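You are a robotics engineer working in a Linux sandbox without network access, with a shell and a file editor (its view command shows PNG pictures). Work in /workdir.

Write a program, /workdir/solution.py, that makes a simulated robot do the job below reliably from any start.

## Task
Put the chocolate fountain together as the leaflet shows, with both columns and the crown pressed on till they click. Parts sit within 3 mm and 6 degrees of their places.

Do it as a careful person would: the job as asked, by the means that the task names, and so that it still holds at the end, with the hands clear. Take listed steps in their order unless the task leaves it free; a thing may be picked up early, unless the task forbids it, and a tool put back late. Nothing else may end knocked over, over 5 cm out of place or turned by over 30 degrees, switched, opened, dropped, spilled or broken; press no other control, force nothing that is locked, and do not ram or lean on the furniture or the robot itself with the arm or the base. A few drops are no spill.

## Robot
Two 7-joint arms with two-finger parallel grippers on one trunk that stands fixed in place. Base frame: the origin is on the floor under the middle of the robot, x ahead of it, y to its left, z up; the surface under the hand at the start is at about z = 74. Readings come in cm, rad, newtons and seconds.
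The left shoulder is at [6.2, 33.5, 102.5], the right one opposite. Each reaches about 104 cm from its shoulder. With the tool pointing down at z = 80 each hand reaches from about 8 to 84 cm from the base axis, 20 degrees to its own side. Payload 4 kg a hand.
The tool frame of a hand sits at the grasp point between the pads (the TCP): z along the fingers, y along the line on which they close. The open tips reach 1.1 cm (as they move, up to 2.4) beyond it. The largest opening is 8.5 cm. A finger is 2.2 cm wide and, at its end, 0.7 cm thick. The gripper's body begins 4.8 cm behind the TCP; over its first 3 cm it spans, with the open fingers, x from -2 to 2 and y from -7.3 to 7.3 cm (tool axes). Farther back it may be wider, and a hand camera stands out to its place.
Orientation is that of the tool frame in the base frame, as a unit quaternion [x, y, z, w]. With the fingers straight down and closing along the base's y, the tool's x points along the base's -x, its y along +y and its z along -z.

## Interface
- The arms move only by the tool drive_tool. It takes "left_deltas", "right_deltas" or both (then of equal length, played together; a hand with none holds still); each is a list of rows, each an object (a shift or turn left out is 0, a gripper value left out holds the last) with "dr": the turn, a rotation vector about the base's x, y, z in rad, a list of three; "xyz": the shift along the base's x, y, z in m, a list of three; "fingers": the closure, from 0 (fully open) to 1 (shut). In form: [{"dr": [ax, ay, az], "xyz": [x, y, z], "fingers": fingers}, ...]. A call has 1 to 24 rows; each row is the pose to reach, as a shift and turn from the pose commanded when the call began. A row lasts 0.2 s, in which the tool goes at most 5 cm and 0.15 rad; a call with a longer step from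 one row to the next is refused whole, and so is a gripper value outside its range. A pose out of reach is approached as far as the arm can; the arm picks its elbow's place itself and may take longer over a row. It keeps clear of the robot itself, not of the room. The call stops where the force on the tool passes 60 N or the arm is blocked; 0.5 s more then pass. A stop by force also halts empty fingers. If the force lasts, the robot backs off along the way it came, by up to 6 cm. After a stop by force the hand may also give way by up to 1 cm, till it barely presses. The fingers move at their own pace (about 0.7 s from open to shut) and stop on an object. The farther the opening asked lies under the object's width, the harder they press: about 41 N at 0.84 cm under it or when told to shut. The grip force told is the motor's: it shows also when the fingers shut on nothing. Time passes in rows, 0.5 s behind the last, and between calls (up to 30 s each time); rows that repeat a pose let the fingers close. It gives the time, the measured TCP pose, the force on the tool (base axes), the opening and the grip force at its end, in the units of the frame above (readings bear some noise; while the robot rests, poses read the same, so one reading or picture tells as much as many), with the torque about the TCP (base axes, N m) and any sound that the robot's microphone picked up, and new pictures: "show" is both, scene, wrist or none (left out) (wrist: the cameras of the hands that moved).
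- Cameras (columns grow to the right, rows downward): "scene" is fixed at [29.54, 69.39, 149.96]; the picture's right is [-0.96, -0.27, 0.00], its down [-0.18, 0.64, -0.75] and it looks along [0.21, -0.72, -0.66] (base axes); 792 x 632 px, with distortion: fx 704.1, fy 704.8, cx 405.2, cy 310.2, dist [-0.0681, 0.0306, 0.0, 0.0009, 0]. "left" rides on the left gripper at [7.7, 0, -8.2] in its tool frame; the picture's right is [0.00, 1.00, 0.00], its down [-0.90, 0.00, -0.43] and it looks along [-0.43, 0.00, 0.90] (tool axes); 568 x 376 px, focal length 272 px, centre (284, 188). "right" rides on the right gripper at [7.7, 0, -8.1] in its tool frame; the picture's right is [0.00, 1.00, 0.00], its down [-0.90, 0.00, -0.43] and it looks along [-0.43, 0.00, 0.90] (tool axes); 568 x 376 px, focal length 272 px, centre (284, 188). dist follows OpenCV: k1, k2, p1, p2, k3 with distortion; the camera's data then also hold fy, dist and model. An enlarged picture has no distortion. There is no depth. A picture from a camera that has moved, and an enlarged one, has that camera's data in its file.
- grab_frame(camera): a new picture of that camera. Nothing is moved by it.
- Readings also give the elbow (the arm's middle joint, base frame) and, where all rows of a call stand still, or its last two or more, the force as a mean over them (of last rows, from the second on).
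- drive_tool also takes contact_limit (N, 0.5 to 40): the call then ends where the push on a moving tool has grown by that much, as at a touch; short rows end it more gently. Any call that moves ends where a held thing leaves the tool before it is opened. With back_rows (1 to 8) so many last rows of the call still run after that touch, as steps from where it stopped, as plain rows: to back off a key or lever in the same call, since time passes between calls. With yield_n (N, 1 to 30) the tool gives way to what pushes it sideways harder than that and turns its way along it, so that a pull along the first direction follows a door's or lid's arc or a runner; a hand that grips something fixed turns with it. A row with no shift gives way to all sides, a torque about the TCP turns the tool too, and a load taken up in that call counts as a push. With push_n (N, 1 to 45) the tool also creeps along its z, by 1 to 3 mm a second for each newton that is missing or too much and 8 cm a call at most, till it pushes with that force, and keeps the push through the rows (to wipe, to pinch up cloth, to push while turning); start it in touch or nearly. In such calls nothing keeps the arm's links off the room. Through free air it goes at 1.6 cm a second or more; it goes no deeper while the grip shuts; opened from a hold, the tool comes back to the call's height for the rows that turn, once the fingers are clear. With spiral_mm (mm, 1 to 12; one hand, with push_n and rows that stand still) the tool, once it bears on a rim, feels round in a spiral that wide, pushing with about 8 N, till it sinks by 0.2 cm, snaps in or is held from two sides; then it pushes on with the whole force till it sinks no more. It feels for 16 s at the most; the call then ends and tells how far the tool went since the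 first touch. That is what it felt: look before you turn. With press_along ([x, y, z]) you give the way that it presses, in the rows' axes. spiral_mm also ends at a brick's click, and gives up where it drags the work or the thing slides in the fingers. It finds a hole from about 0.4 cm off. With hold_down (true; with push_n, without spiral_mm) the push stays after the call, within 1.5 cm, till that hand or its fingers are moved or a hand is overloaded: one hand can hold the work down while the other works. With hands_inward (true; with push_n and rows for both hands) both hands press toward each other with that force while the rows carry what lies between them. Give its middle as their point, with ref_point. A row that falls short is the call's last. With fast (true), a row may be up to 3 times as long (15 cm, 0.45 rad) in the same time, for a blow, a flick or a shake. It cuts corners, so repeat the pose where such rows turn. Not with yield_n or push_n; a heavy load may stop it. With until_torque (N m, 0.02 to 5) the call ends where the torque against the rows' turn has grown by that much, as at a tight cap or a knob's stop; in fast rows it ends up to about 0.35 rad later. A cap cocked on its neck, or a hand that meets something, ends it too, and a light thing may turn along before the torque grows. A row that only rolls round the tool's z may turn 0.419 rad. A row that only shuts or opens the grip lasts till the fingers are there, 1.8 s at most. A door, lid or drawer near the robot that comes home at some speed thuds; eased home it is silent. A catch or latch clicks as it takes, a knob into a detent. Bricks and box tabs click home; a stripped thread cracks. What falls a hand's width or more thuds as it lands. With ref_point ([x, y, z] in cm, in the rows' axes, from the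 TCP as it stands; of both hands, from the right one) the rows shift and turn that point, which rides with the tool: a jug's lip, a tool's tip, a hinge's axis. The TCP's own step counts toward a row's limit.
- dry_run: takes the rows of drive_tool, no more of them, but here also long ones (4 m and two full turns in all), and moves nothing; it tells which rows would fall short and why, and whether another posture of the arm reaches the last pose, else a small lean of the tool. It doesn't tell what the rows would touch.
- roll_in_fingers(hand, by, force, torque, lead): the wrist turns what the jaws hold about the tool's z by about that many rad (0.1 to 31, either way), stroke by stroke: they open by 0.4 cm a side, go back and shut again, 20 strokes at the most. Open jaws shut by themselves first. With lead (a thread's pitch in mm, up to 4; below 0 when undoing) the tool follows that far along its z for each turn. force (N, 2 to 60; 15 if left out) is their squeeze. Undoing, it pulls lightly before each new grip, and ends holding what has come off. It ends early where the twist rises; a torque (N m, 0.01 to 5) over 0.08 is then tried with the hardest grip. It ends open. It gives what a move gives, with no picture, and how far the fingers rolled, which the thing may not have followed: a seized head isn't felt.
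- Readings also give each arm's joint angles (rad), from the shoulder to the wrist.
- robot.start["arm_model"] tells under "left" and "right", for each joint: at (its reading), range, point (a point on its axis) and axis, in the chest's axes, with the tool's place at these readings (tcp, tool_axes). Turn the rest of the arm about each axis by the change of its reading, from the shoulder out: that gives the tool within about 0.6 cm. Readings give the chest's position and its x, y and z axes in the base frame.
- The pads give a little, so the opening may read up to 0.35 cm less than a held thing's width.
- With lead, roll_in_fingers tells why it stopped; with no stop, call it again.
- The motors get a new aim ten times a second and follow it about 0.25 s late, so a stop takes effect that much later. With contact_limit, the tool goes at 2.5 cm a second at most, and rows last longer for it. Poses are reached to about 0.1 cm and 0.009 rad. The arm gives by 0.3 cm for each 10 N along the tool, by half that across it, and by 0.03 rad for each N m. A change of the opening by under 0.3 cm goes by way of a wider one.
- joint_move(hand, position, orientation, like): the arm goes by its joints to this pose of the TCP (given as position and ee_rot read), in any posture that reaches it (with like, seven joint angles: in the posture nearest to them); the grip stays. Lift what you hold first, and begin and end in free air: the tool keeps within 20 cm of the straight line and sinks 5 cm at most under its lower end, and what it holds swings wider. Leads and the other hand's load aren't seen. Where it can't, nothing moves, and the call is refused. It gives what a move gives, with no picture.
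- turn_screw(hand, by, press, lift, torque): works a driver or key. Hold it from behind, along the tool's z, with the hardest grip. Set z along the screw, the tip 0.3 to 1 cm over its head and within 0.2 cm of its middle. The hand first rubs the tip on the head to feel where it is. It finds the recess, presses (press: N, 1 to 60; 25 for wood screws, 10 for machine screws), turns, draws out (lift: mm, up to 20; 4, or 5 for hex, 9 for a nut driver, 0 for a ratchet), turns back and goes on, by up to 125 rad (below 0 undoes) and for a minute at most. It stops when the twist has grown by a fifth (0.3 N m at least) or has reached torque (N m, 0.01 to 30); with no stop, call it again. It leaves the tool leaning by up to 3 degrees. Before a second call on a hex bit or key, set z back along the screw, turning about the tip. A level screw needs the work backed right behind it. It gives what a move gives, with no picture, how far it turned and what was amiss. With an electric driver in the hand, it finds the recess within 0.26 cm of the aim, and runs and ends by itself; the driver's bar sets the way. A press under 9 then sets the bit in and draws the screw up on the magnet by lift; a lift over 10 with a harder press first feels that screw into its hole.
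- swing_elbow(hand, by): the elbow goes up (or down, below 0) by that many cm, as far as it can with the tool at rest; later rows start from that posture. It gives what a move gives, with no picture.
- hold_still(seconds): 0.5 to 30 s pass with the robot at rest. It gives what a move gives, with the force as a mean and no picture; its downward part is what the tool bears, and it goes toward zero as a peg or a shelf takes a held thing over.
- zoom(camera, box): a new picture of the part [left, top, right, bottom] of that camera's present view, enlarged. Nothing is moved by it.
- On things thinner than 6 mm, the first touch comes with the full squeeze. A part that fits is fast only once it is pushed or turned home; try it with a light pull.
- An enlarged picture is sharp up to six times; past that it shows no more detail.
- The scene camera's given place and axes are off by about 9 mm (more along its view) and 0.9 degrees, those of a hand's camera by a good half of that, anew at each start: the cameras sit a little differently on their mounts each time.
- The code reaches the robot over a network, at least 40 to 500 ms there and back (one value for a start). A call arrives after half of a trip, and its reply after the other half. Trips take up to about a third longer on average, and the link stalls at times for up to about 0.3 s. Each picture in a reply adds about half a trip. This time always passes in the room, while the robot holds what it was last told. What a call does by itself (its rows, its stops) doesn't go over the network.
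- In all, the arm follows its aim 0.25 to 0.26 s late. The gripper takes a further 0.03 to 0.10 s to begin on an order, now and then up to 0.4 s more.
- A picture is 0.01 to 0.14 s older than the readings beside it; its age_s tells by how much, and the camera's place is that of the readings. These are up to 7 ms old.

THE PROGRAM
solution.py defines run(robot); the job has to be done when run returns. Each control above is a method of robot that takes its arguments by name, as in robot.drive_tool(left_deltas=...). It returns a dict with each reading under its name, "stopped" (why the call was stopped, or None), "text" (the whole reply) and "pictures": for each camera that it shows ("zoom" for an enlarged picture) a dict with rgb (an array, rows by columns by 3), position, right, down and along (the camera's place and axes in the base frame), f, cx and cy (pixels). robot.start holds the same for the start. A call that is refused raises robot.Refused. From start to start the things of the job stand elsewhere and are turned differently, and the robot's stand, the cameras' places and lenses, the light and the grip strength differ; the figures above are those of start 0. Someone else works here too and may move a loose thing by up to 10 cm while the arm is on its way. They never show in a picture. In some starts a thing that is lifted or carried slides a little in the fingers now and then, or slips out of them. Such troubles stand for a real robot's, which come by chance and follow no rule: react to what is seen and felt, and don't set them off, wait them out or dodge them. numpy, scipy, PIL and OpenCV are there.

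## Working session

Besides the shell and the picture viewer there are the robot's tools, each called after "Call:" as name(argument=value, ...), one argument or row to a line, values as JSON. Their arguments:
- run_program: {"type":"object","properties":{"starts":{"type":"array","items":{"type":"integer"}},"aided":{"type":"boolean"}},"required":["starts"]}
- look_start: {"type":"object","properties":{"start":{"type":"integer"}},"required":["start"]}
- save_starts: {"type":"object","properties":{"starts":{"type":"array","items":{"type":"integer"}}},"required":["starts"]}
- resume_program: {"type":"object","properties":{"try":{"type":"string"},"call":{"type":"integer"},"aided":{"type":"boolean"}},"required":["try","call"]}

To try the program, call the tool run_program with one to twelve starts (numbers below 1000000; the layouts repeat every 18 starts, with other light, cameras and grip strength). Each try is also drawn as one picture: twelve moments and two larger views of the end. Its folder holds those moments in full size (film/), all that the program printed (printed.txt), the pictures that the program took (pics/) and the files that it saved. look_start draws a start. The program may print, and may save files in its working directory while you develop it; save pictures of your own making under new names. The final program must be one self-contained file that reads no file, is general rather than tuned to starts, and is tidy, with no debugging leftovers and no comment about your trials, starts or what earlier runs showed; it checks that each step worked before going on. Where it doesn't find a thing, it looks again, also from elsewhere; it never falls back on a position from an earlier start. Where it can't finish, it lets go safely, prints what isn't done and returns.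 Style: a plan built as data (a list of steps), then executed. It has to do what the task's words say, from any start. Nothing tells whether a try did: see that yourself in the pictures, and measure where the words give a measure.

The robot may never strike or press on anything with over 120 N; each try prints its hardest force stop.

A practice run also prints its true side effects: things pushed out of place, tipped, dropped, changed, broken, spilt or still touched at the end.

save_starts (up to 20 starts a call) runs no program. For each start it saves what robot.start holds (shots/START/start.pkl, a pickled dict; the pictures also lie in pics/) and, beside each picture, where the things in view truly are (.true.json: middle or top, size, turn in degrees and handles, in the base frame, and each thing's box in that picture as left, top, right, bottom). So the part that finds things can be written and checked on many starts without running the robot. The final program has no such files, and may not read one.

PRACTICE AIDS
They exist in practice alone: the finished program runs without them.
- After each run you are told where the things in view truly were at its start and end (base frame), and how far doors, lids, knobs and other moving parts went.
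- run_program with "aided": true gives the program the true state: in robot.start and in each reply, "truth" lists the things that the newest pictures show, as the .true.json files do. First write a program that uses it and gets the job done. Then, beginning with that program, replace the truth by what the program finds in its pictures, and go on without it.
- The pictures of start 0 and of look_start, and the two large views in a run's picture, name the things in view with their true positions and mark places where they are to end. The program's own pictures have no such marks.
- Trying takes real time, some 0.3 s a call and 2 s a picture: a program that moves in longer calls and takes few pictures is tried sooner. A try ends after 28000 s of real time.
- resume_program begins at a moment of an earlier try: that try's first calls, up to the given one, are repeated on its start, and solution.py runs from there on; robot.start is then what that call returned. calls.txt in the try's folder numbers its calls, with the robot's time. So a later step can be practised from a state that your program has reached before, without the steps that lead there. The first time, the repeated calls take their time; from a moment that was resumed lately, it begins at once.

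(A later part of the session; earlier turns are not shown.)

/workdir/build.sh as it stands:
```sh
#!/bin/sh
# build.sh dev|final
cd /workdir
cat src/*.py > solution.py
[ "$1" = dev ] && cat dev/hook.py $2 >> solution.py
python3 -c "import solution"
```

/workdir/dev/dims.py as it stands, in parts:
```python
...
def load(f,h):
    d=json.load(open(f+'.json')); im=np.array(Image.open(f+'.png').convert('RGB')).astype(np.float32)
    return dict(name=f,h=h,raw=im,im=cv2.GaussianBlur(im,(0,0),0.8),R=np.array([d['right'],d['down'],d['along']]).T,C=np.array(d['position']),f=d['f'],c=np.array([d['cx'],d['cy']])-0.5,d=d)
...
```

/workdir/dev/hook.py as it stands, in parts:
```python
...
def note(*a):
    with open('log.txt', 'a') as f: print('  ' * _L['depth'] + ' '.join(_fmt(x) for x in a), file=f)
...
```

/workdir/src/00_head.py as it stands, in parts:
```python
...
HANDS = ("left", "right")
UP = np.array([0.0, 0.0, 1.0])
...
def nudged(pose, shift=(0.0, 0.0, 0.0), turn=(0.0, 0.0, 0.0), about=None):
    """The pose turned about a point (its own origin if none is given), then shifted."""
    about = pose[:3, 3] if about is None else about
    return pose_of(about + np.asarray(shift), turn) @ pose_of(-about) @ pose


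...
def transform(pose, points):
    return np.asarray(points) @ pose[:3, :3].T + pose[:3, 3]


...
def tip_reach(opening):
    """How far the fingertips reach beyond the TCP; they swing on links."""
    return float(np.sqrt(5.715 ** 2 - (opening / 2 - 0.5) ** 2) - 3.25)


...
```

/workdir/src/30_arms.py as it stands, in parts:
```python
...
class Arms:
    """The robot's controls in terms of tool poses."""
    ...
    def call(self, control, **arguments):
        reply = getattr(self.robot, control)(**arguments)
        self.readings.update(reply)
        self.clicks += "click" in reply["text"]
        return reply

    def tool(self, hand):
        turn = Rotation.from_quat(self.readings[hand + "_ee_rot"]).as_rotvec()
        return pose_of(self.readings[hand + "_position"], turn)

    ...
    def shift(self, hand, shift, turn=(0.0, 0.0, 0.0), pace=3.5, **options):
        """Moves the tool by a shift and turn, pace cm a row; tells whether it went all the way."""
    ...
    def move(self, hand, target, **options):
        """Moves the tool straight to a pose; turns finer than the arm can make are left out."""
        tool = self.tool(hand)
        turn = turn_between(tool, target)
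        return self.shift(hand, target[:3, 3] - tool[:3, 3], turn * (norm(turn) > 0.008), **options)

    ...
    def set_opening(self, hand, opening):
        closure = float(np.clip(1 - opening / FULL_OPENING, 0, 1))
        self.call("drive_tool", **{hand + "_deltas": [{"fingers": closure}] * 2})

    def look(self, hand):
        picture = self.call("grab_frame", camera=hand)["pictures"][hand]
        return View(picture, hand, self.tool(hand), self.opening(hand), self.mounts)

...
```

View /workdir/runs/007_start1/film.png

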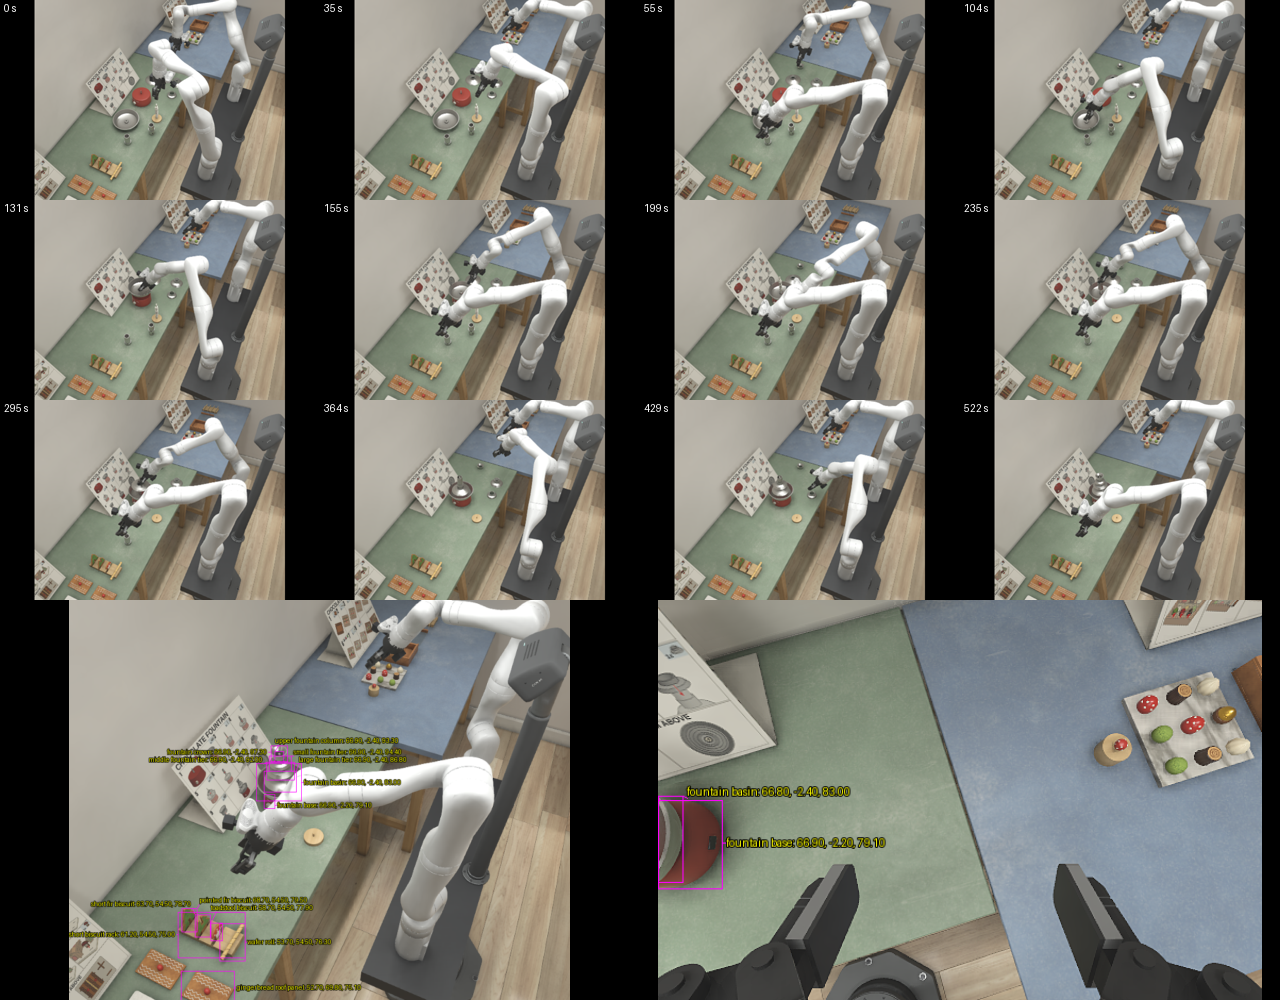

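```bash
cd /workdir && sed -n '121,127p;179,186p;267,272p' runs/007_start1/calls.txt | cut -c1-250
cat > dev/x1.py <<'EOF'

def run(robot):
    arms = Arms(robot) if 'arm_model' in robot.start else None
    if arms is None:
        arms = Arms.__new__(Arms); arms.robot = robot; arms.readings = dict(robot.start); arms.mounts = {h: np.eye(4) for h in HANDS}; arms.clicks = 0
    h = 'left'
    def still():
        r = arms.call('hold_still', seconds=1.0); note('   T', np.array(r[h + '_ft_torque']), [k for k in r if not k.startswith(('left', 'right', 'chest'))])
    still()
    for i in range(14):
        arms.shift(h, 0.12 * UP); still()
    arms.look(h)
    for i in range(12):
        arms.shift(h, -0.12 * UP); still()
EOF
./build.sh dev dev/x1.py
```

```text
121 239.0 s drive_tool
122 239.9 s drive_tool
123 240.9 s drive_tool
124 243.8 s drive_tool
125 247.0 s drive_tool
126 248.9 s drive_tool
127 251.5 s drive_tool
179 345.4 s grab_frame
180 345.9 s zoom
181 349.9 s drive_tool
182 352.8 s drive_tool
183 355.8 s drive_tool
184 357.7 s drive_tool
185 359.6 s drive_tool
186 359.9 s grab_frame
267 507.3 s drive_tool
268 508.3 s drive_tool
269 510.9 s drive_tool
270 513.6 s drive_tool
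271 515.6 s drive_tool
272 517.2 s drive_tool
```

Call:
resume_program(
  try="007_start1",
  call=183,
  aided=true,
)

```text
start 1: the program ran to its end; ended at 428 s after 54 calls; force stops 0; side effects: cf upper is still touched; picture: runs/008_start1/film.png
truly, at the start (base frame, cm): fountain base middle [66.9, -2.2, 79.1], turned 163.0 degrees; fountain basin middle [66.8, 20.0, 76.0], turned -98.0 degrees; fountain auger middle [49.1, 8.8, 82.7], turned -76.0 degrees; large fountain tier middle [68.7, -25.3, 75.6], turned -110.0 degrees; middle fountain tier middle [50.2, -29.6, 76.0], turned 154.0 degrees; small fountain tier middle [48.5, -16.1, 75.2], turned 60.0 degrees; lower fountain column middle [47.1, 20.9, 78.7], turned 3.0 degrees; upper fountain column middle [57.7, 33.8, 77.9], turned 1.0 degrees; fountain crown middle [69.4, -40.9, 75.3], turned 97.0 degrees; peg stand middle [49.1, 8.8, 75.4], turned -76.0 degrees
truly, at the end (base frame, cm): fountain base middle [66.9, -2.2, 79.1], turned 163.0 degrees; fountain basin middle [66.8, -2.4, 83.0], turned -128.0 degrees; fountain auger middle [66.8, -2.5, 90.2], turned -101.0 degrees; large fountain tier middle [66.9, -2.4, 86.8], turned -83.0 degrees; middle fountain tier middle [50.2, -29.6, 76.0], turned 154.0 degrees; small fountain tier middle [48.5, -16.1, 75.2], turned 60.0 degrees; lower fountain column middle [66.9, -2.4, 86.2], turned -15.0 degrees; upper fountain column middle [66.9, -2.4, 93.3], turned 22.0 degrees; fountain crown middle [69.4, -40.9, 75.3], turned 97.0 degrees; fountain leaflet middle [88.3, -0.6, 87.3], turned -90.0 degrees; peg stand middle [49.1, 8.8, 75.4], turned -76.0 degrees
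```

```bash
cd /workdir && cat runs/008_start1/log.txt | grep -v "   T" | grep -E "hold_|heard|stopped" | cut -c1-200; sed -n 2p runs/008_start1/log.txt
```

```text
#1 hold_ l []  -> [66.2  -2.16 96.84]y-23.4t144.7 F [-2.   1.8 11.8] w 3.330 q [ 0.92  0.66  0.6   1.46 -0.57  0.54  0.28]
#3 hold_ l []  -> [66.18 -2.15 96.84]y-23.4t144.6 F [-1.4  1.  12. ] w 3.330 q [ 0.92  0.66  0.6   1.46 -0.57  0.53  0.28]
#5 hold_ l []  -> [66.23 -2.14 96.84]y-23.4t144.7 F [-1.1  0.4  9.1] w 3.330 q [ 0.92  0.66  0.6   1.46 -0.57  0.54  0.29]
#7 hold_ l []  -> [66.2  -2.15 96.84]y-23.4t144.6 F [-1.3 -0.9  8.3] w 3.330 q [ 0.92  0.66  0.6   1.46 -0.57  0.53  0.28]
#9 hold_ l []  -> [66.19 -2.15 96.84]y-23.3t144.6 F [-0.6  0.4  7.5] w 3.330 q [ 0.92  0.66  0.6   1.46 -0.57  0.53  0.28]
#11 hold_ l []  -> [66.21 -2.17 96.84]y-23.4t144.7 F [-1.1 -0.7  7.3] w 3.330 q [ 0.92  0.66  0.6   1.46 -0.57  0.54  0.28]
#13 hold_ l []  -> [66.19 -2.16 96.84]y-23.4t144.7 F [ 1.2 -0.6  5.3] w 3.330 q [ 0.92  0.66  0.6   1.46 -0.57  0.53  0.28]
#15 hold_ l []  -> [66.19 -2.17 96.84]y-23.4t144.7 F [ 0.5 -0.7  3.5] w 3.330 q [ 0.92  0.66  0.6   1.46 -0.57  0.54  0.28]
#17 hold_ l []  -> [66.14 -2.15 96.84]y-23.4t144.8 F [ 0.9 -0.8  1.7] w 3.330 q [ 0.92  0.66  0.6   1.46 -0.57  0.54  0.28]
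#19 hold_ l []  -> [66.15 -2.16 96.85]y-23.5t145.2 F [ 0.  -0.2 -0.4] w 3.330 q [ 0.92  0.67  0.61  1.45 -0.56  0.55  0.27]
#21 hold_ l []  -> [66.14 -2.16 96.85]y-23.4t145.3 F [-0.3 -0.3  0.9] w 3.330 q [ 0.92  0.67  0.61  1.45 -0.56  0.55  0.27]
#23 hold_ l []  -> [66.16 -2.15 96.99]y-23.3t145.4 F [ 0.2  0.  -1. ] w 3.330 q [ 0.92  0.67  0.61  1.45 -0.56  0.56  0.27]
#25 hold_ l []  -> [66.14 -2.11 97.15]y-23.3t145.3 F [ 0.4 -0.6 -1.3] w 3.330 q [ 0.92  0.66  0.61  1.45 -0.56  0.56  0.27]
#27 hold_ l []  -> [66.15 -2.12 97.2 ]y-23.5t145.4 F [ 0.2  0.7 -1.3] w 3.330 q [ 0.92  0.66  0.61  1.44 -0.56  0.57  0.27]
#29 hold_ l []  -> [66.15 -2.13 97.35]y-23.3t145.4 F [ 0.4  0.4 -1.9] w 3.330 q [ 0.92  0.66  0.61  1.44 -0.56  0.57  0.27]
#32 hold_ l []  -> [66.14 -2.14 97.22]y-23.3t145.4 F [-0.1  0.1 -2.3] w 3.330 q [ 0.92  0.66  0.61  1.44 -0.56  0.57  0.27]
#34 hold_ l []  -> [66.15 -2.08 97.01]y-23.3t145.3 F [ 0.9 -0.9 -2.2] w 3.330 q [ 0.92  0.66  0.61  1.45 -0.56  0.56  0.27]
#36 hold_ l []  -> [66.17 -2.1  96.96]y-23.3t145.4 F [ 0.1  0.3 -1.7] w 3.330 q [ 0.92  0.66  0.61  1.45 -0.56  0.56  0.27]
#38 hold_ l []  -> [66.18 -2.12 96.94]y-23.5t145.4 F [-0.4 -0.7 -0.5] w 3.330 q [ 0.92  0.66  0.61  1.45 -0.56  0.56  0.27]
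#40 hold_ l []  -> [66.14 -2.13 96.85]y-23.5t145.4 F [-0.5 -0.1  1.5] w 3.330 q [ 0.92  0.67  0.6   1.45 -0.56  0.56  0.27]
#42 hold_ l []  -> [66.13 -2.13 96.85]y-23.4t145.3 F [-0.4 -0.2  1.9] w 3.330 q [ 0.92  0.67  0.6   1.45 -0.56  0.56  0.27]
#44 hold_ l []  -> [66.12 -2.12 96.85]y-23.4t145.3 F [-1.   0.4  4.8] w 3.330 q [ 0.92  0.66  0.6   1.45 -0.56  0.55  0.27]
#46 hold_ l []  -> [66.11 -2.12 96.85]y-23.3t145.2 F [-0.7  1.   6. ] w 3.330 q [ 0.92  0.66  0.6   1.45 -0.56  0.55  0.27]
#48 hold_ l []  -> [66.12 -2.12 96.84]y-23.3t145.2 F [-1.   0.6  7.6] w 3.330 q [ 0.92  0.66  0.6   1.46 -0.56  0.55  0.27]
#50 hold_ l []  -> [66.13 -2.12 96.84]y-23.3t145.0 F [-1.8  1.3  9.4] w 3.330 q [ 0.92  0.66  0.6   1.46 -0.56  0.55  0.27]
#52 hold_ l []  -> [66.14 -2.12 96.84]y-23.3t145.0 F [-2.2  1.  10.4] w 3.330 q [ 0.92  0.66  0.6   1.46 -0.56  0.55  0.27]
#54 hold_ l []  -> [66.17 -2.13 96.84]y-23.3t145.0 F [-2.5  1.9 12.6] w 3.330 q [ 0.92  0.66  0.6   1.46 -0.56  0.55  0.28]
   T [0.03 0.07 0.  ] (stopped,text,time,truth)
```

```bash
cd /workdir && python3 -c "
import pickle
d=pickle.load(open('runs/008_start1/v1.pkl','rb'))
t=d[5]
print(type(t))
for x in (t if isinstance(t,list) else t.items()): print(str(x)[:260])
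"
```

```text
<class 'list'>
{'name': 'fountain base', 'centre': [66.9, -2.2, 79.1], 'size': [14.4, 15.0, 10.3], 'yaw': 163.0, 'tilt': 0, 'foot_top_z': [74.0, 84.3]}
{'name': 'fountain basin', 'centre': [66.8, -2.4, 83.0], 'size': [17.5, 17.5, 4.0], 'yaw': -128.0, 'tilt': 0, 'foot_top_z': [81.0, 85.0]}
{'name': 'fountain auger', 'centre': [66.8, -2.5, 90.2], 'size': [2.3, 2.3, 14.6], 'yaw': -101.0, 'tilt': 0, 'foot_top_z': [82.9, 97.5]}
{'name': 'large fountain tier', 'centre': [66.8, -2.3, 87.4], 'size': [12.4, 12.4, 3.2], 'yaw': -83.0, 'tilt': 1, 'foot_top_z': [85.7, 89.0]}
{'name': 'middle fountain tier', 'centre': [50.2, -29.6, 76.0], 'size': [9.8, 9.8, 4.0], 'yaw': 154.0, 'tilt': 0, 'foot_top_z': [74.0, 78.0]}
{'name': 'small fountain tier', 'centre': [48.5, -16.1, 75.2], 'size': [7.4, 7.4, 2.5], 'yaw': 60.0, 'tilt': 0, 'foot_top_z': [74.0, 76.5]}
{'name': 'lower fountain column', 'centre': [66.8, -2.4, 86.7], 'size': [4.3, 4.3, 9.5], 'yaw': -15.0, 'tilt': 1, 'foot_top_z': [81.9, 91.5]}
{'name': 'upper fountain column', 'centre': [66.9, -2.4, 93.8], 'size': [4.3, 4.3, 7.9], 'yaw': 22.0, 'tilt': 1, 'foot_top_z': [89.8, 97.8]}
{'name': 'fountain crown', 'centre': [69.4, -40.9, 75.3], 'size': [5.6, 5.6, 2.6], 'yaw': 97.0, 'tilt': 0, 'foot_top_z': [74.0, 76.6]}
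{'name': 'fountain leaflet', 'centre': [88.3, -0.6, 87.3], 'size': [42.0, 19.3, 26.5], 'yaw': -90.0, 'tilt': 0, 'foot_top_z': [74.0, 100.5]}
{'name': 'peg stand', 'centre': [49.1, 8.8, 75.4], 'size': [7.0, 7.0, 2.8], 'yaw': -76.0, 'tilt': 0, 'foot_top_z': [74.0, 76.8]}
```

```bash
cd /workdir && cat > dev/xc.py <<'EOF'

def mk(robot, h):
    arms = Arms.__new__(Arms); arms.robot = robot; arms.readings = dict(robot.start); arms.mounts = {h: np.eye(4) for h in HANDS}; arms.clicks = 0; arms.holding = {}; arms.sounds = []
    def show(tag='', base=(66.83, -2.43, 81.4)):
        r = arms.readings
        t = {x['name']: x for x in r.get('truth', [])}
        F = np.array(r[h + '_ft_force']); T = np.array(r[h + '_ft_torque'])
        M = T + np.cross(arms.tool(h)[:3, 3] - base, F) / 100
        note('@', tag, arms.tool(h), 'F', F, 'M', M, *[f"{n.split()[0][:5]+n.split()[-1][:3]}{t[n]['foot_top_z'][0]}/{t[n]['tilt']}" for n in ('fountain basin', 'lower fountain column', 'upper fountain column', 'fountain crown') if n in t],
             *[l[:150] for l in r['text'].split('\n') if not l.startswith(('left', 'right', 'chest', 'time'))])
    def go(d, turn=(0, 0, 0), n=1, still=4, tag='', **k):
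        d = np.array(d, float); turn = np.array(turn, float)
        rows = [{'xyz': (d * (i + 1) / n / 100).tolist(), 'dr': (turn * (i + 1) / n).tolist()} for i in range(n)]
        arms.call('drive_tool', **{h + '_deltas': rows + rows[-1:] * still}, **k); show(tag)
    return arms, go, show
EOF
cat dev/xc.py > dev/x1.py; cat >> dev/x1.py <<'EOF'
def run(robot):
    arms, go, show = mk(robot, 'left')
    arms.look('left')
    go([0,0,0], tag='start')
    for i in range(6):
        F = np.array(arms.readings['left_ft_force'])
        go([F[0]*0.03, F[1]*0.03, -0.25], tag='press')
    go([0,0,2.2], n=4, tag='up')
    go([0,0,2.0], n=8, tag='up')
    go([0,0,-1.4], n=8, tag='down')
    for i in range(10):
        F = np.array(arms.readings['left_ft_force'])
        go([F[0]*0.03, F[1]*0.03, -0.2], tag='press')
EOF
./build.sh dev dev/x1.py
```

```text
(no output)
```

Call:
resume_program(
  try="007_start1",
  call=183,
  aided=true,
)

```text
start 1: the program ran to its end; ended at 395 s after 21 calls; force stops 0; side effects: cf upper is still touched; picture: runs/009_start1/film.png
truly, at the start (base frame, cm): fountain base middle [66.9, -2.2, 79.1], turned 163.0 degrees; fountain basin middle [66.8, 20.0, 76.0], turned -98.0 degrees; fountain auger middle [49.1, 8.8, 82.7], turned -76.0 degrees; large fountain tier middle [68.7, -25.3, 75.6], turned -110.0 degrees; middle fountain tier middle [50.2, -29.6, 76.0], turned 154.0 degrees; small fountain tier middle [48.5, -16.1, 75.2], turned 60.0 degrees; lower fountain column middle [47.1, 20.9, 78.7], turned 3.0 degrees; upper fountain column middle [57.7, 33.8, 77.9], turned 1.0 degrees; fountain crown middle [69.4, -40.9, 75.3], turned 97.0 degrees; peg stand middle [49.1, 8.8, 75.4], turned -76.0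 degrees
truly, at the end (base frame, cm): fountain base middle [66.9, -2.2, 79.1], turned 163.0 degrees; fountain basin middle [66.8, -2.5, 83.0], turned -128.0 degrees; fountain auger middle [66.8, -2.5, 90.2], turned -102.0 degrees; large fountain tier middle [66.7, -2.4, 86.8], turned -83.0 degrees; middle fountain tier middle [50.2, -29.6, 76.0], turned 154.0 degrees; small fountain tier middle [48.5, -16.1, 75.2], turned 60.0 degrees; lower fountain column middle [66.7, -2.4, 86.1], turned -15.0 degrees; upper fountain column middle [66.7, -2.4, 93.3], turned 22.0 degrees; fountain crown middle [69.4, -40.9, 75.3], turned 97.0 degrees; fountain leaflet middle [88.3, -0.6, 87.3], turned -90.0 degrees; peg stand middle [49.1, 8.8, 75.4], turned -76.0 degrees
```

```bash
cd /workdir && grep "^@" $(ls -d runs/*/ | tail -1)log.txt | cut -c1-220
```

```text
@ start [66.2  -2.16 96.84]y-23.4t144.7 F [-2.1  1.6 12.8] M [-0.16 -0.17 -0.01] fountbas81.0/0 lowercol81.4/0 uppercol89.3/0 fountcro74.0/0
@ press [66.21 -2.15 96.83]y-23.4t144.6 F [-3.1 -0.1 15.3] M [ 0.08 -0.36  0.01] fountbas81.0/0 lowercol81.4/0 uppercol89.3/0 fountcro74.0/0
@ press [66.14 -2.13 96.82]y-23.2t144.2 F [-1.3  0.7 17. ] M [-0.04 -0.12  0.03] fountbas81.0/0 lowercol81.4/0 uppercol89.3/0 fountcro74.0/0
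@ press [66.16 -2.13 96.82]y-23.3t143.9 F [-2.3 -0.3 20.9] M [ 0.17 -0.22 -0.  ] fountbas81.0/0 lowercol81.4/0 uppercol89.3/0 fountcro74.0/0
@ press [66.22 -2.17 96.8 ]y-23.3t143.6 F [-2.6  2.3 24. ] M [-0.28 -0.33 -0.02] fountbas81.0/0 lowercol81.4/0 uppercol89.3/1 fountcro74.0/0
@ press [66.14 -2.14 96.79]y-23.2t143.3 F [-1.5  2.  25.4] M [-0.22 -0.24  0.  ] fountbas81.0/0 lowercol81.4/0 uppercol89.3/0 fountcro74.0/0
@ press [66.12 -2.12 96.71]y-23.0t143.1 F [-1.1  1.2 26.5] M [-0.08 -0.19  0.01] fountbas81.0/0 lowercol81.4/0 uppercol89.3/0 fountcro74.0/0
@ up [65.88 -1.96 96.69]y-23.4t144.7 F [ 1.5 -1.5  4. ] M [0.14 0.09 0.04] fountbas81.0/0 lowercol81.4/1 uppercol89.3/1 fountcro74.0/0
@ up [65.73 -1.89 98.37]y-23.4t145.4 F [-0.1 -0.6 -2.2] M [ 0.1  -0.05  0.02] fountbas81.0/0 lowercol83.0/1 uppercol90.9/1 fountcro74.0/0
@ down [65.68 -2.   96.94]y-23.4t145.2 F [-0.2 -0.3 -2.4] M [ 0.04 -0.16  0.  ] fountbas81.0/0 lowercol81.6/1 uppercol89.5/1 fountcro74.0/0
@ press [65.68 -2.   96.83]y-23.3t145.3 F [ 0.1  0.  -0.4] M [-0.   -0.04 -0.  ] fountbas81.0/0 lowercol81.5/1 uppercol89.4/1 fountcro74.0/0
@ press [65.69 -1.97 96.79]y-23.5t145.2 F [0.2 0.  1.7] M [-0.02 -0.06 -0.01] fountbas81.0/0 lowercol81.4/1 uppercol89.3/1 fountcro74.0/0
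@ press [65.71 -2.   96.76]y-23.3t145.2 F [ 0.3 -0.9  4. ] M [0.12 0.09 0.03] fountbas81.0/0 lowercol81.4/1 uppercol89.3/1 fountcro74.0/0
@ press [65.74 -2.02 96.75]y-23.3t145.3 F [ 0.  -0.4  6.8] M [ 0.12  0.18 -0.01] fountbas81.0/0 lowercol81.4/1 uppercol89.3/1 fountcro74.0/0
@ press [65.79 -1.98 96.71]y-23.2t145.1 F [-0.9 -0.1  9.1] M [0.07 0.08 0.04] fountbas81.0/0 lowercol81.4/1 uppercol89.3/1 fountcro74.0/0
@ press [65.86 -2.05 96.7 ]y-23.3t144.8 F [-0.3  0.6 11.7] M [0.02 0.1  0.02] fountbas81.0/0 lowercol81.4/1 uppercol89.3/1 fountcro74.0/0
@ press [65.87 -2.03 96.7 ]y-23.2t144.6 F [ 0.6  0.  13. ] M [0.07 0.26 0.02] fountbas81.0/0 lowercol81.4/1 uppercol89.3/1 fountcro74.0/0
@ press [65.92 -2.07 96.68]y-23.4t144.6 F [-0.5 -0.7 13.9] M [0.22 0.06 0.03] fountbas81.0/0 lowercol81.4/0 uppercol89.3/0 fountcro74.0/0
@ press [65.94 -2.09 96.68]y-23.4t144.4 F [-0.7 -1.1 16.2] M [ 0.27  0.03 -0.03] fountbas81.0/0 lowercol81.4/0 uppercol89.3/0 fountcro74.0/0
@ press [65.94 -2.09 96.67]y-23.2t144.2 F [-1.2  1.1 17.8] M [-0.01 -0.05 -0.03] fountbas81.0/0 lowercol81.4/0 uppercol89.3/0 fountcro74.0/0
```

```bash
cd /workdir && cat dev/xc.py > dev/x1.py; cat >> dev/x1.py <<'EOF'
def run(robot):
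    h='right'
    arms, go, show = mk(robot, h)
    arms.look(h)
    go([0,0,0], tag='start')
    go([0,0,-1.1], n=8, tag='down')
    for i in range(12):
        go([0,0,-0.11], tag='press')
    go([0,0,1.0], n=4, tag='up')
    go([0,0,0.4], n=4, tag='up')
    go([0,0,0.4], n=4, tag='up')
    go([0,0,-1.0], n=8, tag='down')
    for i in range(8):
        go([0,0.15,0], tag='side')
    go([0,-1.2,0], n=4, tag='back')
    for i in range(6):
        go([0,0,0], [0.015,0,0], tag='bend')
    go([0,0,0], [-0.09,0,0], n=4, tag='back')
    for i in range(5):
        go([0,0,-0.2], tag='press')
EOF
./build.sh dev dev/x1.py
```

```text
(no output)
```

Call:
resume_program(
  try="007_start1",
  call=123,
  aided=true,
)

```text
start 1: the program ran to its end; ended at 316 s after 40 calls; force stops 0; side effects: cf lower is still touched; picture: runs/010_start1/film.png
truly, at the start (base frame, cm): fountain base middle [66.9, -2.2, 79.1], turned 163.0 degrees; fountain basin middle [66.8, 20.0, 76.0], turned -98.0 degrees; fountain auger middle [49.1, 8.8, 82.7], turned -76.0 degrees; large fountain tier middle [68.7, -25.3, 75.6], turned -110.0 degrees; middle fountain tier middle [50.2, -29.6, 76.0], turned 154.0 degrees; small fountain tier middle [48.5, -16.1, 75.2], turned 60.0 degrees; lower fountain column middle [47.1, 20.9, 78.7], turned 3.0 degrees; upper fountain column middle [57.7, 33.8, 77.9], turned 1.0 degrees; fountain crown middle [69.4, -40.9, 75.3], turned 97.0 degrees; peg stand middle [49.1, 8.8, 75.4], turned -76.0 degrees
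truly, at the end (base frame, cm): fountain base middle [66.9, -2.2, 79.1], turned 163.0 degrees; fountain basin middle [66.8, -2.4, 83.0], turned -127.0 degrees; fountain auger middle [66.8, -2.4, 90.2], turned -106.0 degrees; large fountain tier middle [68.7, -25.3, 75.6], turned -110.0 degrees; middle fountain tier middle [50.2, -29.6, 76.0], turned 154.0 degrees; small fountain tier middle [48.5, -16.1, 75.2], turned 60.0 degrees; lower fountain column middle [66.8, -2.4, 86.2], turned -14.0 degrees; upper fountain column middle [57.7, 33.8, 77.9], turned 1.0 degrees; fountain crown middle [69.4, -40.9, 75.3], turned 97.0 degrees; fountain leaflet middle [88.3, -0.6, 87.3], turned -90.0 degrees; peg stand middle [49.1, 8.8, 75.4], turned -76.0 degrees; toadstool biscuit middle [58.7, 54.5, 77.9], turned -90.0 degrees; wafer roll middle [53.7, 54.5, 76.3], turned -90.0 degrees; short fir biscuit middle [63.7, 54.5, 78.7], turned -90.0 degrees; pointed fir biscuit middle [68.7, 54.5, 79.5], turned -90.0 degrees; short biscuit rack middle [61.2, 54.5, 75.0], turned -90.0 degrees
```

```bash
cd /workdir && grep "^@" $(ls -d runs/*/ | tail -1)log.txt | sed -e 's/uppercol[^ ]*//; s/fountcro[^ ]*//' | cut -c1-220
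```

```text
@ start [66.1  -2.53 92.26]y9.9t145.4 F [-0.6  0.2 -1. ] M [-0.05 -0.07  0.02] fountbas81.0/0 lowercol83.0/0  
@ down [66.04 -2.56 91.19]y9.9t145.4 F [0.5 0.1 0. ] M [-0.02  0.06 -0.03] fountbas81.0/0 lowercol82.0/0  
@ press [66.07 -2.55 91.07]y9.9t145.4 F [ 0.6  0.  -1.2] M [0.05 0.04 0.02] fountbas81.0/0 lowercol81.8/0  
@ press [66.07 -2.57 90.94]y9.9t145.4 F [ 0.1  0.1 -1.1] M [ 0.    0.   -0.02] fountbas81.0/0 lowercol81.7/0  
@ press [66.06 -2.58 90.85]y9.9t145.4 F [-0.4  0.1  0.5] M [-0.04 -0.06 -0.03] fountbas81.0/0 lowercol81.6/0  
@ press [66.06 -2.57 90.76]y9.9t145.4 F [ 0.3 -0.2  1.2] M [-0.01  0.08 -0.01] fountbas81.0/0 lowercol81.5/0  
@ press [66.07 -2.63 90.65]y9.8t145.5 F [ 0.4 -0.8  1.7] M [0.14 0.17 0.05] fountbas81.0/0 lowercol81.4/0   heard: snap
@ press [66.07 -2.63 90.65]y9.8t145.5 F [ 1.5 -0.5  3. ] M [0.08 0.27 0.08] fountbas81.0/0 lowercol81.4/0  
@ press [66.07 -2.63 90.65]y9.8t145.4 F [ 0.2 -0.9  4.7] M [ 0.08  0.14 -0.  ] fountbas81.0/0 lowercol81.4/0  
@ press [66.07 -2.63 90.65]y9.8t145.4 F [-0.7 -2.7  6. ] M [0.27 0.08 0.06] fountbas81.0/0 lowercol81.4/0  
@ press [66.07 -2.62 90.65]y9.8t145.3 F [-1.1 -2.7  7. ] M [0.22 0.06 0.06] fountbas81.0/0 lowercol81.4/0  
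@ press [66.07 -2.62 90.65]y9.9t145.2 F [-1.2 -2.5  8.6] M [0.19 0.01 0.01] fountbas81.0/0 lowercol81.4/0  
@ press [66.07 -2.62 90.65]y9.9t145.2 F [-1.8 -3.3  9.7] M [ 0.28  0.01 -0.01] fountbas81.0/0 lowercol81.4/0  
@ press [66.07 -2.62 90.64]y9.7t145.1 F [-3.2 -2.3 10.9] M [ 0.15 -0.1  -0.04] fountbas81.0/0 lowercol81.4/0  
@ up [66.08 -2.6  90.74]y9.9t145.5 F [-0.3 -0.3 -2.1] M [ 0.04 -0.03  0.04] fountbas81.1/0 lowercol81.5/0  
@ up [66.13 -2.53 91.15]y9.9t145.6 F [ 0.1 -0.3 -2.5] M [0.   0.01 0.03] fountbas81.4/0 lowercol81.9/0  
@ up [66.12 -2.59 91.6 ]y9.9t145.6 F [ 0.9  0.1 -2.2] M [0.   0.09 0.01] fountbas81.9/0 lowercol82.3/0  
@ down [66.09 -2.54 90.67]y9.9t145.5 F [-1.1 -2.1  1.5] M [ 0.21 -0.16  0.01] fountbas81.0/0 lowercol81.4/0  
@ side [66.1  -2.54 90.67]y10.0t145.5 F [-1.2 -2.3  2.9] M [ 0.24 -0.18  0.02] fountbas81.0/0 lowercol81.4/0  
@ side [66.09 -2.52 90.67]y9.8t145.5 F [-1.4 -3.2  2.8] M [ 0.27 -0.2   0.  ] fountbas81.0/0 lowercol81.4/0  
@ side [66.08 -2.5  90.68]y9.7t145.5 F [ 0.2 -4.3  2.5] M [ 0.39 -0.08  0.01] fountbas81.0/0 lowercol81.4/0  
@ side [66.1  -2.43 90.72]y9.9t145.6 F [-0.3 -6.8  3.5] M [ 0.49 -0.01  0.07] fountbas80.9/1 lowercol81.4/1  
@ side [66.11 -2.38 90.72]y9.9t145.7 F [-0.7 -5.3  2.4] M [ 0.31 -0.03  0.03] fountbas80.9/1 lowercol81.4/1  
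@ side [66.13 -2.3  90.73]y9.9t145.8 F [-1.2 -6.7  3.7] M [ 0.29 -0.04  0.01] fountbas80.9/1 lowercol81.5/1  
@ side [66.17 -2.22 90.75]y10.1t145.7 F [-1.8 -8.3  3.8] M [ 0.39 -0.11  0.05] fountbas80.9/1 lowercol81.5/1  
@ side [66.2  -2.08 90.77]y10.1t145.6 F [-1.9 -8.8  4.7] M [ 0.34 -0.16  0.  ] fountbas80.8/2 lowercol81.5/2  
@ back [66.13 -2.56 90.66]y9.8t145.4 F [-0.5 -0.2  1.5] M [ 0.21 -0.11  0.03] fountbas81.0/0 lowercol81.4/0  
@ bend [66.12 -2.59 90.64]y9.6t145.3 F [-1.1 -0.1  2. ] M [-0.19 -0.22 -0.01] fountbas81.0/0 lowercol81.4/0  
@ bend [66.14 -2.7  90.7 ]y9.2t145.4 F [-0.8 -1.1  2.8] M [-0.24 -0.1   0.04] fountbas80.9/1 lowercol81.4/1  
@ bend [66.14 -2.73 90.69]y8.6t145.2 F [ 0.4 -2.3  3.7] M [-0.34  0.03 -0.01] fountbas80.9/1 lowercol81.4/1  
@ bend [66.16 -2.75 90.69]y8.0t145.1 F [-0.6 -3.4  4.5] M [-0.27 -0.11  0.04] fountbas80.9/1 lowercol81.5/1  
@ bend [66.16 -2.83 90.74]y7.5t144.6 F [-2.  -2.8  3.5] M [-0.29 -0.29 -0.05] fountbas80.8/2 lowercol81.5/2  
@ bend [66.17 -2.91 90.81]y6.8t144.4 F [-1.8 -4.5  2.8] M [-0.27 -0.26  0.04] fountbas80.8/2 lowercol81.5/2  
@ back [66.07 -2.51 90.65]y9.4t145.6 F [-0.5 -0.2  0.5] M [ 0.22 -0.13 -0.01] fountbas81.0/0 lowercol81.4/0  
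@ press [66.07 -2.54 90.63]y9.4t145.6 F [-1.4  0.3  2.6] M [ 0.17 -0.14  0.03] fountbas81.0/0 lowercol81.4/0  
@ press [66.08 -2.54 90.62]y9.4t145.6 F [-1.5 -1.   5. ] M [ 0.3  -0.03  0.07] fountbas81.0/0 lowercol81.4/0  
@ press [66.09 -2.54 90.62]y9.4t145.5 F [-2.4 -1.6  7.1] M [ 0.28 -0.14  0.03] fountbas81.0/0 lowercol81.4/0  
@ press [66.09 -2.54 90.62]y9.4t145.5 F [-3.8 -1.7 10.4] M [ 0.25 -0.2   0.06] fountbas81.0/0 lowercol81.4/0  
@ press [66.09 -2.54 90.61]y9.4t145.4 F [-4.5 -2.9 12.6] M [ 0.34 -0.25 -0.02] fountbas81.0/0 lowercol81.4/0  
```

```bash
cd /workdir && cat dev/xc.py > dev/x1.py; cat >> dev/x1.py <<'EOF'
def run(robot):
    h='left'
    arms, go, show = mk(robot, h)
    arms.look(h)
    go([0,0,0], tag='start')
    go([0,0,-1.2], n=8, tag='down')
    for i in range(18):
        go([0,0,-0.11], tag='press')
    go([0,0,1.3], n=4, tag='up')
    go([0,0,0.4], n=4, tag='up')
    go([0,0,0.4], n=4, tag='up')
    go([0,0,-0.9], n=8, tag='down')
    for i in range(6):
        go([0,0.15,0], tag='side')
    go([0,-0.9,0], n=4, tag='back')
    for i in range(8):
        go([0,0,-0.25], tag='press')
EOF
./build.sh dev dev/x1.py
```

```text
(no output)
```

Call:
resume_program(
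  try="007_start1",
  call=181,
  aided=true,
)

```text
start 1: the program ran to its end; ended at 424 s after 40 calls; force stops 0; side effects: cf upper is still touched; picture: runs/011_start1/film.png
truly, at the start (base frame, cm): fountain base middle [66.9, -2.2, 79.1], turned 163.0 degrees; fountain basin middle [66.8, 20.0, 76.0], turned -98.0 degrees; fountain auger middle [49.1, 8.8, 82.7], turned -76.0 degrees; large fountain tier middle [68.7, -25.3, 75.6], turned -110.0 degrees; middle fountain tier middle [50.2, -29.6, 76.0], turned 154.0 degrees; small fountain tier middle [48.5, -16.1, 75.2], turned 60.0 degrees; lower fountain column middle [47.1, 20.9, 78.7], turned 3.0 degrees; upper fountain column middle [57.7, 33.8, 77.9], turned 1.0 degrees; fountain crown middle [69.4, -40.9, 75.3], turned 97.0 degrees; peg stand middle [49.1, 8.8, 75.4], turned -76.0 degrees
truly, at the end (base frame, cm): fountain base middle [66.9, -2.2, 79.1], turned 163.0 degrees; fountain basin middle [66.8, -2.4, 83.0], turned -128.0 degrees; fountain auger middle [66.8, -2.5, 90.2], turned -102.0 degrees; large fountain tier middle [67.0, -2.4, 86.8], turned -82.0 degrees; middle fountain tier middle [50.2, -29.6, 76.0], turned 154.0 degrees; small fountain tier middle [48.5, -16.1, 75.2], turned 60.0 degrees; lower fountain column middle [67.0, -2.4, 86.2], turned -15.0 degrees; upper fountain column middle [67.1, -2.5, 93.3], turned 22.0 degrees; fountain crown middle [69.4, -40.9, 75.3], turned 97.0 degrees; fountain leaflet middle [88.3, -0.6, 87.3], turned -90.0 degrees; peg stand middle [49.1, 8.8, 75.4], turned -76.0 degrees
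```

```bash
cd /workdir && grep "^@" $(ls -d runs/*/ | tail -1)log.txt | sed -e 's/fountcro[^ ]*//' | cut -c1-220
```

```text
@ start [66.1  -2.15 98.7 ]y-23.4t145.2 F [ 0.   0.7 -0.3] M [-0.09  0.03 -0.02] fountbas81.0/0 lowercol81.4/0 uppercol91.1/0 
@ down [66.12 -2.16 97.5 ]y-23.4t145.2 F [-0.8 -0.1 -0.6] M [-0.01 -0.11  0.  ] fountbas81.0/0 lowercol81.4/0 uppercol90.0/0 
@ press [66.15 -2.14 97.39]y-23.4t145.2 F [ 0.1  0.3 -1.5] M [-0.02  0.03 -0.  ] fountbas81.0/0 lowercol81.4/0 uppercol89.9/0 
@ press [66.14 -2.17 97.29]y-23.4t145.2 F [ 0.8 -0.1 -1.2] M [-0.01  0.13  0.01] fountbas81.0/0 lowercol81.4/0 uppercol89.8/0 
@ press [66.14 -2.14 97.19]y-23.4t145.2 F [ 1.2  0.7 -1.1] M [-0.09  0.17  0.  ] fountbas81.0/0 lowercol81.4/0 uppercol89.7/0 
@ press [66.13 -2.14 97.08]y-23.3t145.3 F [ 0.1  0.5 -0.4] M [-0.05  0.05 -0.  ] fountbas81.0/0 lowercol81.4/0 uppercol89.5/0 
@ press [66.12 -2.14 96.95]y-23.4t145.2 F [-0.6  0.9  1.1] M [-0.13 -0.08  0.01] fountbas81.0/0 lowercol81.4/0 uppercol89.4/0 
@ press [66.1  -2.14 96.94]y-23.4t145.2 F [-0.8  0.6  2.5] M [-0.11 -0.12  0.04] fountbas81.0/0 lowercol81.4/0 uppercol89.4/0 
@ press [66.09 -2.09 96.84]y-23.4t145.3 F [0.  0.4 3. ] M [-0.08  0.06 -0.  ] fountbas81.0/0 lowercol81.4/0 uppercol89.3/0  heard: snap, pop
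@ press [66.08 -2.1  96.84]y-23.5t145.2 F [-0.5  0.2  3.6] M [-0.02  0.03 -0.02] fountbas81.0/0 lowercol81.4/0 uppercol89.3/0 
@ press [66.08 -2.1  96.84]y-23.5t145.2 F [-1.  -0.8  5. ] M [ 0.16 -0.01  0.03] fountbas81.0/0 lowercol81.4/0 uppercol89.3/0 
@ press [66.08 -2.09 96.84]y-23.5t145.2 F [-1.1 -0.4  5.6] M [ 0.1  -0.02  0.02] fountbas81.0/0 lowercol81.4/0 uppercol89.3/0 
@ press [66.09 -2.09 96.84]y-23.5t145.2 F [-1.8  0.3  7.2] M [ 0.01 -0.08 -0.03] fountbas81.0/0 lowercol81.4/0 uppercol89.3/0 
@ press [66.09 -2.09 96.84]y-23.3t145.0 F [-0.7  0.5  6.9] M [-0.05  0.03  0.01] fountbas81.0/0 lowercol81.4/0 uppercol89.3/0 
@ press [66.1  -2.09 96.83]y-23.3t144.9 F [-1.3  0.3 10.8] M [0.03 0.02 0.01] fountbas81.0/0 lowercol81.4/0 uppercol89.3/0 
@ press [66.11 -2.1  96.83]y-23.3t144.9 F [-2.2  0.8 11.1] M [-0.06 -0.12  0.01] fountbas81.0/0 lowercol81.4/0 uppercol89.3/0 
@ press [66.15 -2.12 96.84]y-23.5t144.7 F [-2.6  0.2 11.9] M [-0.01 -0.21  0.03] fountbas81.0/0 lowercol81.4/0 uppercol89.3/0 
@ press [66.15 -2.11 96.83]y-23.4t144.6 F [-2.6  0.5 14.2] M [-0.06 -0.21  0.02] fountbas81.0/0 lowercol81.4/0 uppercol89.3/0 
@ press [66.24 -2.16 96.82]y-23.4t144.5 F [-2.6  1.3 14.6] M [-0.18 -0.24 -0.  ] fountbas81.0/0 lowercol81.4/1 uppercol89.3/1 
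@ press [66.24 -2.16 96.82]y-23.4t144.5 F [-2.4  1.4 15.3] M [-0.17 -0.24  0.02] fountbas81.0/0 lowercol81.4/1 uppercol89.3/1 
@ up [66.07 -2.18 96.82]y-23.6t145.0 F [ 1.  -0.7  0.7] M [0.11 0.01 0.01] fountbas81.0/0 lowercol81.4/0 uppercol89.3/0 
@ up [66.11 -2.12 97.19]y-23.2t145.4 F [ 0.6  0.5 -0.7] M [-0.09  0.14 -0.02] fountbas81.0/0 lowercol81.7/1 uppercol89.6/1 
@ up [66.12 -2.13 97.63]y-23.3t145.5 F [ 0.  -0.8 -2.1] M [ 0.14 -0.01 -0.  ] fountbas81.0/0 lowercol82.2/1 uppercol90.1/1 
@ down [66.09 -2.14 96.83]y-23.3t145.3 F [-0.3 -0.3  2.9] M [ 0.07 -0.1  -0.02] fountbas81.0/0 lowercol81.4/0 uppercol89.3/0 
@ side [66.11 -2.09 96.84]y-23.2t145.3 F [ 0.  -1.   2.2] M [ 0.04 -0.01 -0.04] fountbas81.0/0 lowercol81.4/1 uppercol89.3/1 
@ side [66.08 -1.98 96.82]y-23.2t145.1 F [-0.3 -1.4  4.4] M [-0.03 -0.09  0.01] fountbas81.0/0 lowercol81.4/1 uppercol89.3/1 
@ side [66.03 -1.89 96.83]y-23.1t144.9 F [ 1.1 -3.   2.5] M [ 0.14  0.09 -0.01] fountbas81.0/0 lowercol81.4/1 uppercol89.3/1 
@ side [65.99 -1.79 96.85]y-23.1t144.9 F [ 0.6 -2.7  2.1] M [ 0.06  0.04 -0.  ] fountbas81.0/0 lowercol81.4/1 uppercol89.3/1 
@ side [65.99 -1.69 96.87]y-23.0t145.0 F [ 0.4 -3.7  0.3] M [0.04 0.06 0.02] fountbas81.0/0 lowercol81.4/2 uppercol89.3/1 
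@ side [65.96 -1.61 96.86]y-22.8t145.0 F [ 0.  -3.1  1.3] M [-0.06  0.04 -0.  ] fountbas81.0/0 lowercol81.4/2 uppercol89.3/2 
@ back [66.1  -2.02 96.82]y-23.5t145.6 F [-1.3 -0.6  3.6] M [ 0.25 -0.14  0.08] fountbas81.0/0 lowercol81.4/0 uppercol89.3/0 
@ press [66.14 -2.04 96.82]y-23.5t145.6 F [-1.5  0.2  6.1] M [ 0.05 -0.1   0.03] fountbas81.0/0 lowercol81.4/0 uppercol89.3/0 
@ press [66.12 -2.06 96.81]y-23.4t145.3 F [-2.   0.8  8. ] M [ 0.01 -0.15  0.01] fountbas81.0/0 lowercol81.4/0 uppercol89.3/0 
@ press [66.14 -2.07 96.82]y-23.4t145.3 F [-2.1  2.1 11.4] M [-0.18 -0.17 -0.03] fountbas81.0/0 lowercol81.4/0 uppercol89.3/0 
@ press [66.2 -2.1 96.8]y-23.3t145.1 F [-1.   1.8 12.1] M [-0.15 -0.02  0.  ] fountbas81.0/0 lowercol81.4/1 uppercol89.3/1 
@ press [66.26 -2.12 96.81]y-23.2t144.8 F [-2.8  0.7 16.3] M [-0.04 -0.28  0.01] fountbas81.0/0 lowercol81.4/1 uppercol89.3/1 
@ press [66.23 -2.1  96.8 ]y-23.2t144.5 F [-2.5  1.4 17.9] M [-0.14 -0.3  -0.01] fountbas81.0/0 lowercol81.4/1 uppercol89.3/1 
@ press [66.3  -2.15 96.79]y-23.1t144.3 F [-2.5  1.3 20.5] M [-0.12 -0.32 -0.03] fountbas81.0/0 lowercol81.4/1 uppercol89.3/1 
@ press [66.34 -2.16 96.78]y-23.1t144.1 F [-2.6  1.6 22.7] M [-0.14 -0.38  0.01] fountbas81.0/0 lowercol81.4/1 uppercol89.3/1 
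```

```bash
cd /workdir && cat dev/xc.py > dev/x1.py; cat >> dev/x1.py <<'EOF'
def run(robot):
    h='left'
    arms, go, show = mk(robot, h)
    arms.look(h)
    go([0,0,-1.55], n=8, tag='down')
    grip = arms.tool(h)
    arms.set_opening(h, 5.0); show('open')
    go([0,0,3.5], n=4, tag='up')
    arms.set_opening(h, 2.3); show('narrow')
    tool = arms.tool(h)
    corner = transform(tool, [-1.1, 0, tip_reach(2.3)]); c2 = transform(tool, [1.1, 0, tip_reach(2.3)])
    note('@', corner, c2)
    go(np.array([66.82,-2.43,73.98+23.25+0.3]) - corner, n=3, tag='over')
    arms.look(h)
    for i in range(14):
        go([0,0,-0.12], tag='press')
    go([0,0,1.8], n=4, tag='up')
    arms.set_opening(h, 5.0); show('open')
    arms.move(h, nudged(grip, -0.3*UP), pace=0.5)
    arms.set_opening(h, 0); show('shut')
    go([0,0,0.4], n=4, tag='up')
    go([0,0,0.4], n=4, tag='up')
    go([0,0,-0.8], n=8, tag='down')
    arms.set_opening(h, 5.0); show('open')
EOF
./build.sh dev dev/x1.py
```

```text
(no output)
```

Call:
resume_program(
  try="007_start1",
  call=181,
  aided=true,
)

```text
start 1: the program ran to its end; ended at 403 s after 29 calls; force stops 0; side effects: none; picture: runs/012_start1/film.png
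truly, at the start (base frame, cm): fountain base middle [66.9, -2.2, 79.1], turned 163.0 degrees; fountain basin middle [66.8, 20.0, 76.0], turned -98.0 degrees; fountain auger middle [49.1, 8.8, 82.7], turned -76.0 degrees; large fountain tier middle [68.7, -25.3, 75.6], turned -110.0 degrees; middle fountain tier middle [50.2, -29.6, 76.0], turned 154.0 degrees; small fountain tier middle [48.5, -16.1, 75.2], turned 60.0 degrees; lower fountain column middle [47.1, 20.9, 78.7], turned 3.0 degrees; upper fountain column middle [57.7, 33.8, 77.9], turned 1.0 degrees; fountain crown middle [69.4, -40.9, 75.3], turned 97.0 degrees; peg stand middle [49.1, 8.8, 75.4], turned -76.0 degrees
truly, at the end (base frame, cm): fountain base middle [66.9, -2.2, 79.1], turned 163.0 degrees; fountain basin middle [66.9, -2.5, 83.0], turned -128.0 degrees; fountain auger middle [66.8, -2.5, 90.2], turned -101.0 degrees; large fountain tier middle [66.9, -2.4, 86.9], turned -82.0 degrees; middle fountain tier middle [50.2, -29.6, 76.0], turned 154.0 degrees; small fountain tier middle [48.5, -16.1, 75.2], turned 60.0 degrees; lower fountain column middle [66.9, -2.5, 86.3], turned -15.0 degrees; upper fountain column middle [66.9, -2.4, 93.4], turned 21.0 degrees; fountain crown middle [69.4, -40.9, 75.3], turned 97.0 degrees; fountain leaflet middle [88.3, -0.6, 87.3], turned -90.0 degrees; peg stand middle [49.1, 8.8, 75.4], turned -76.0 degrees
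```

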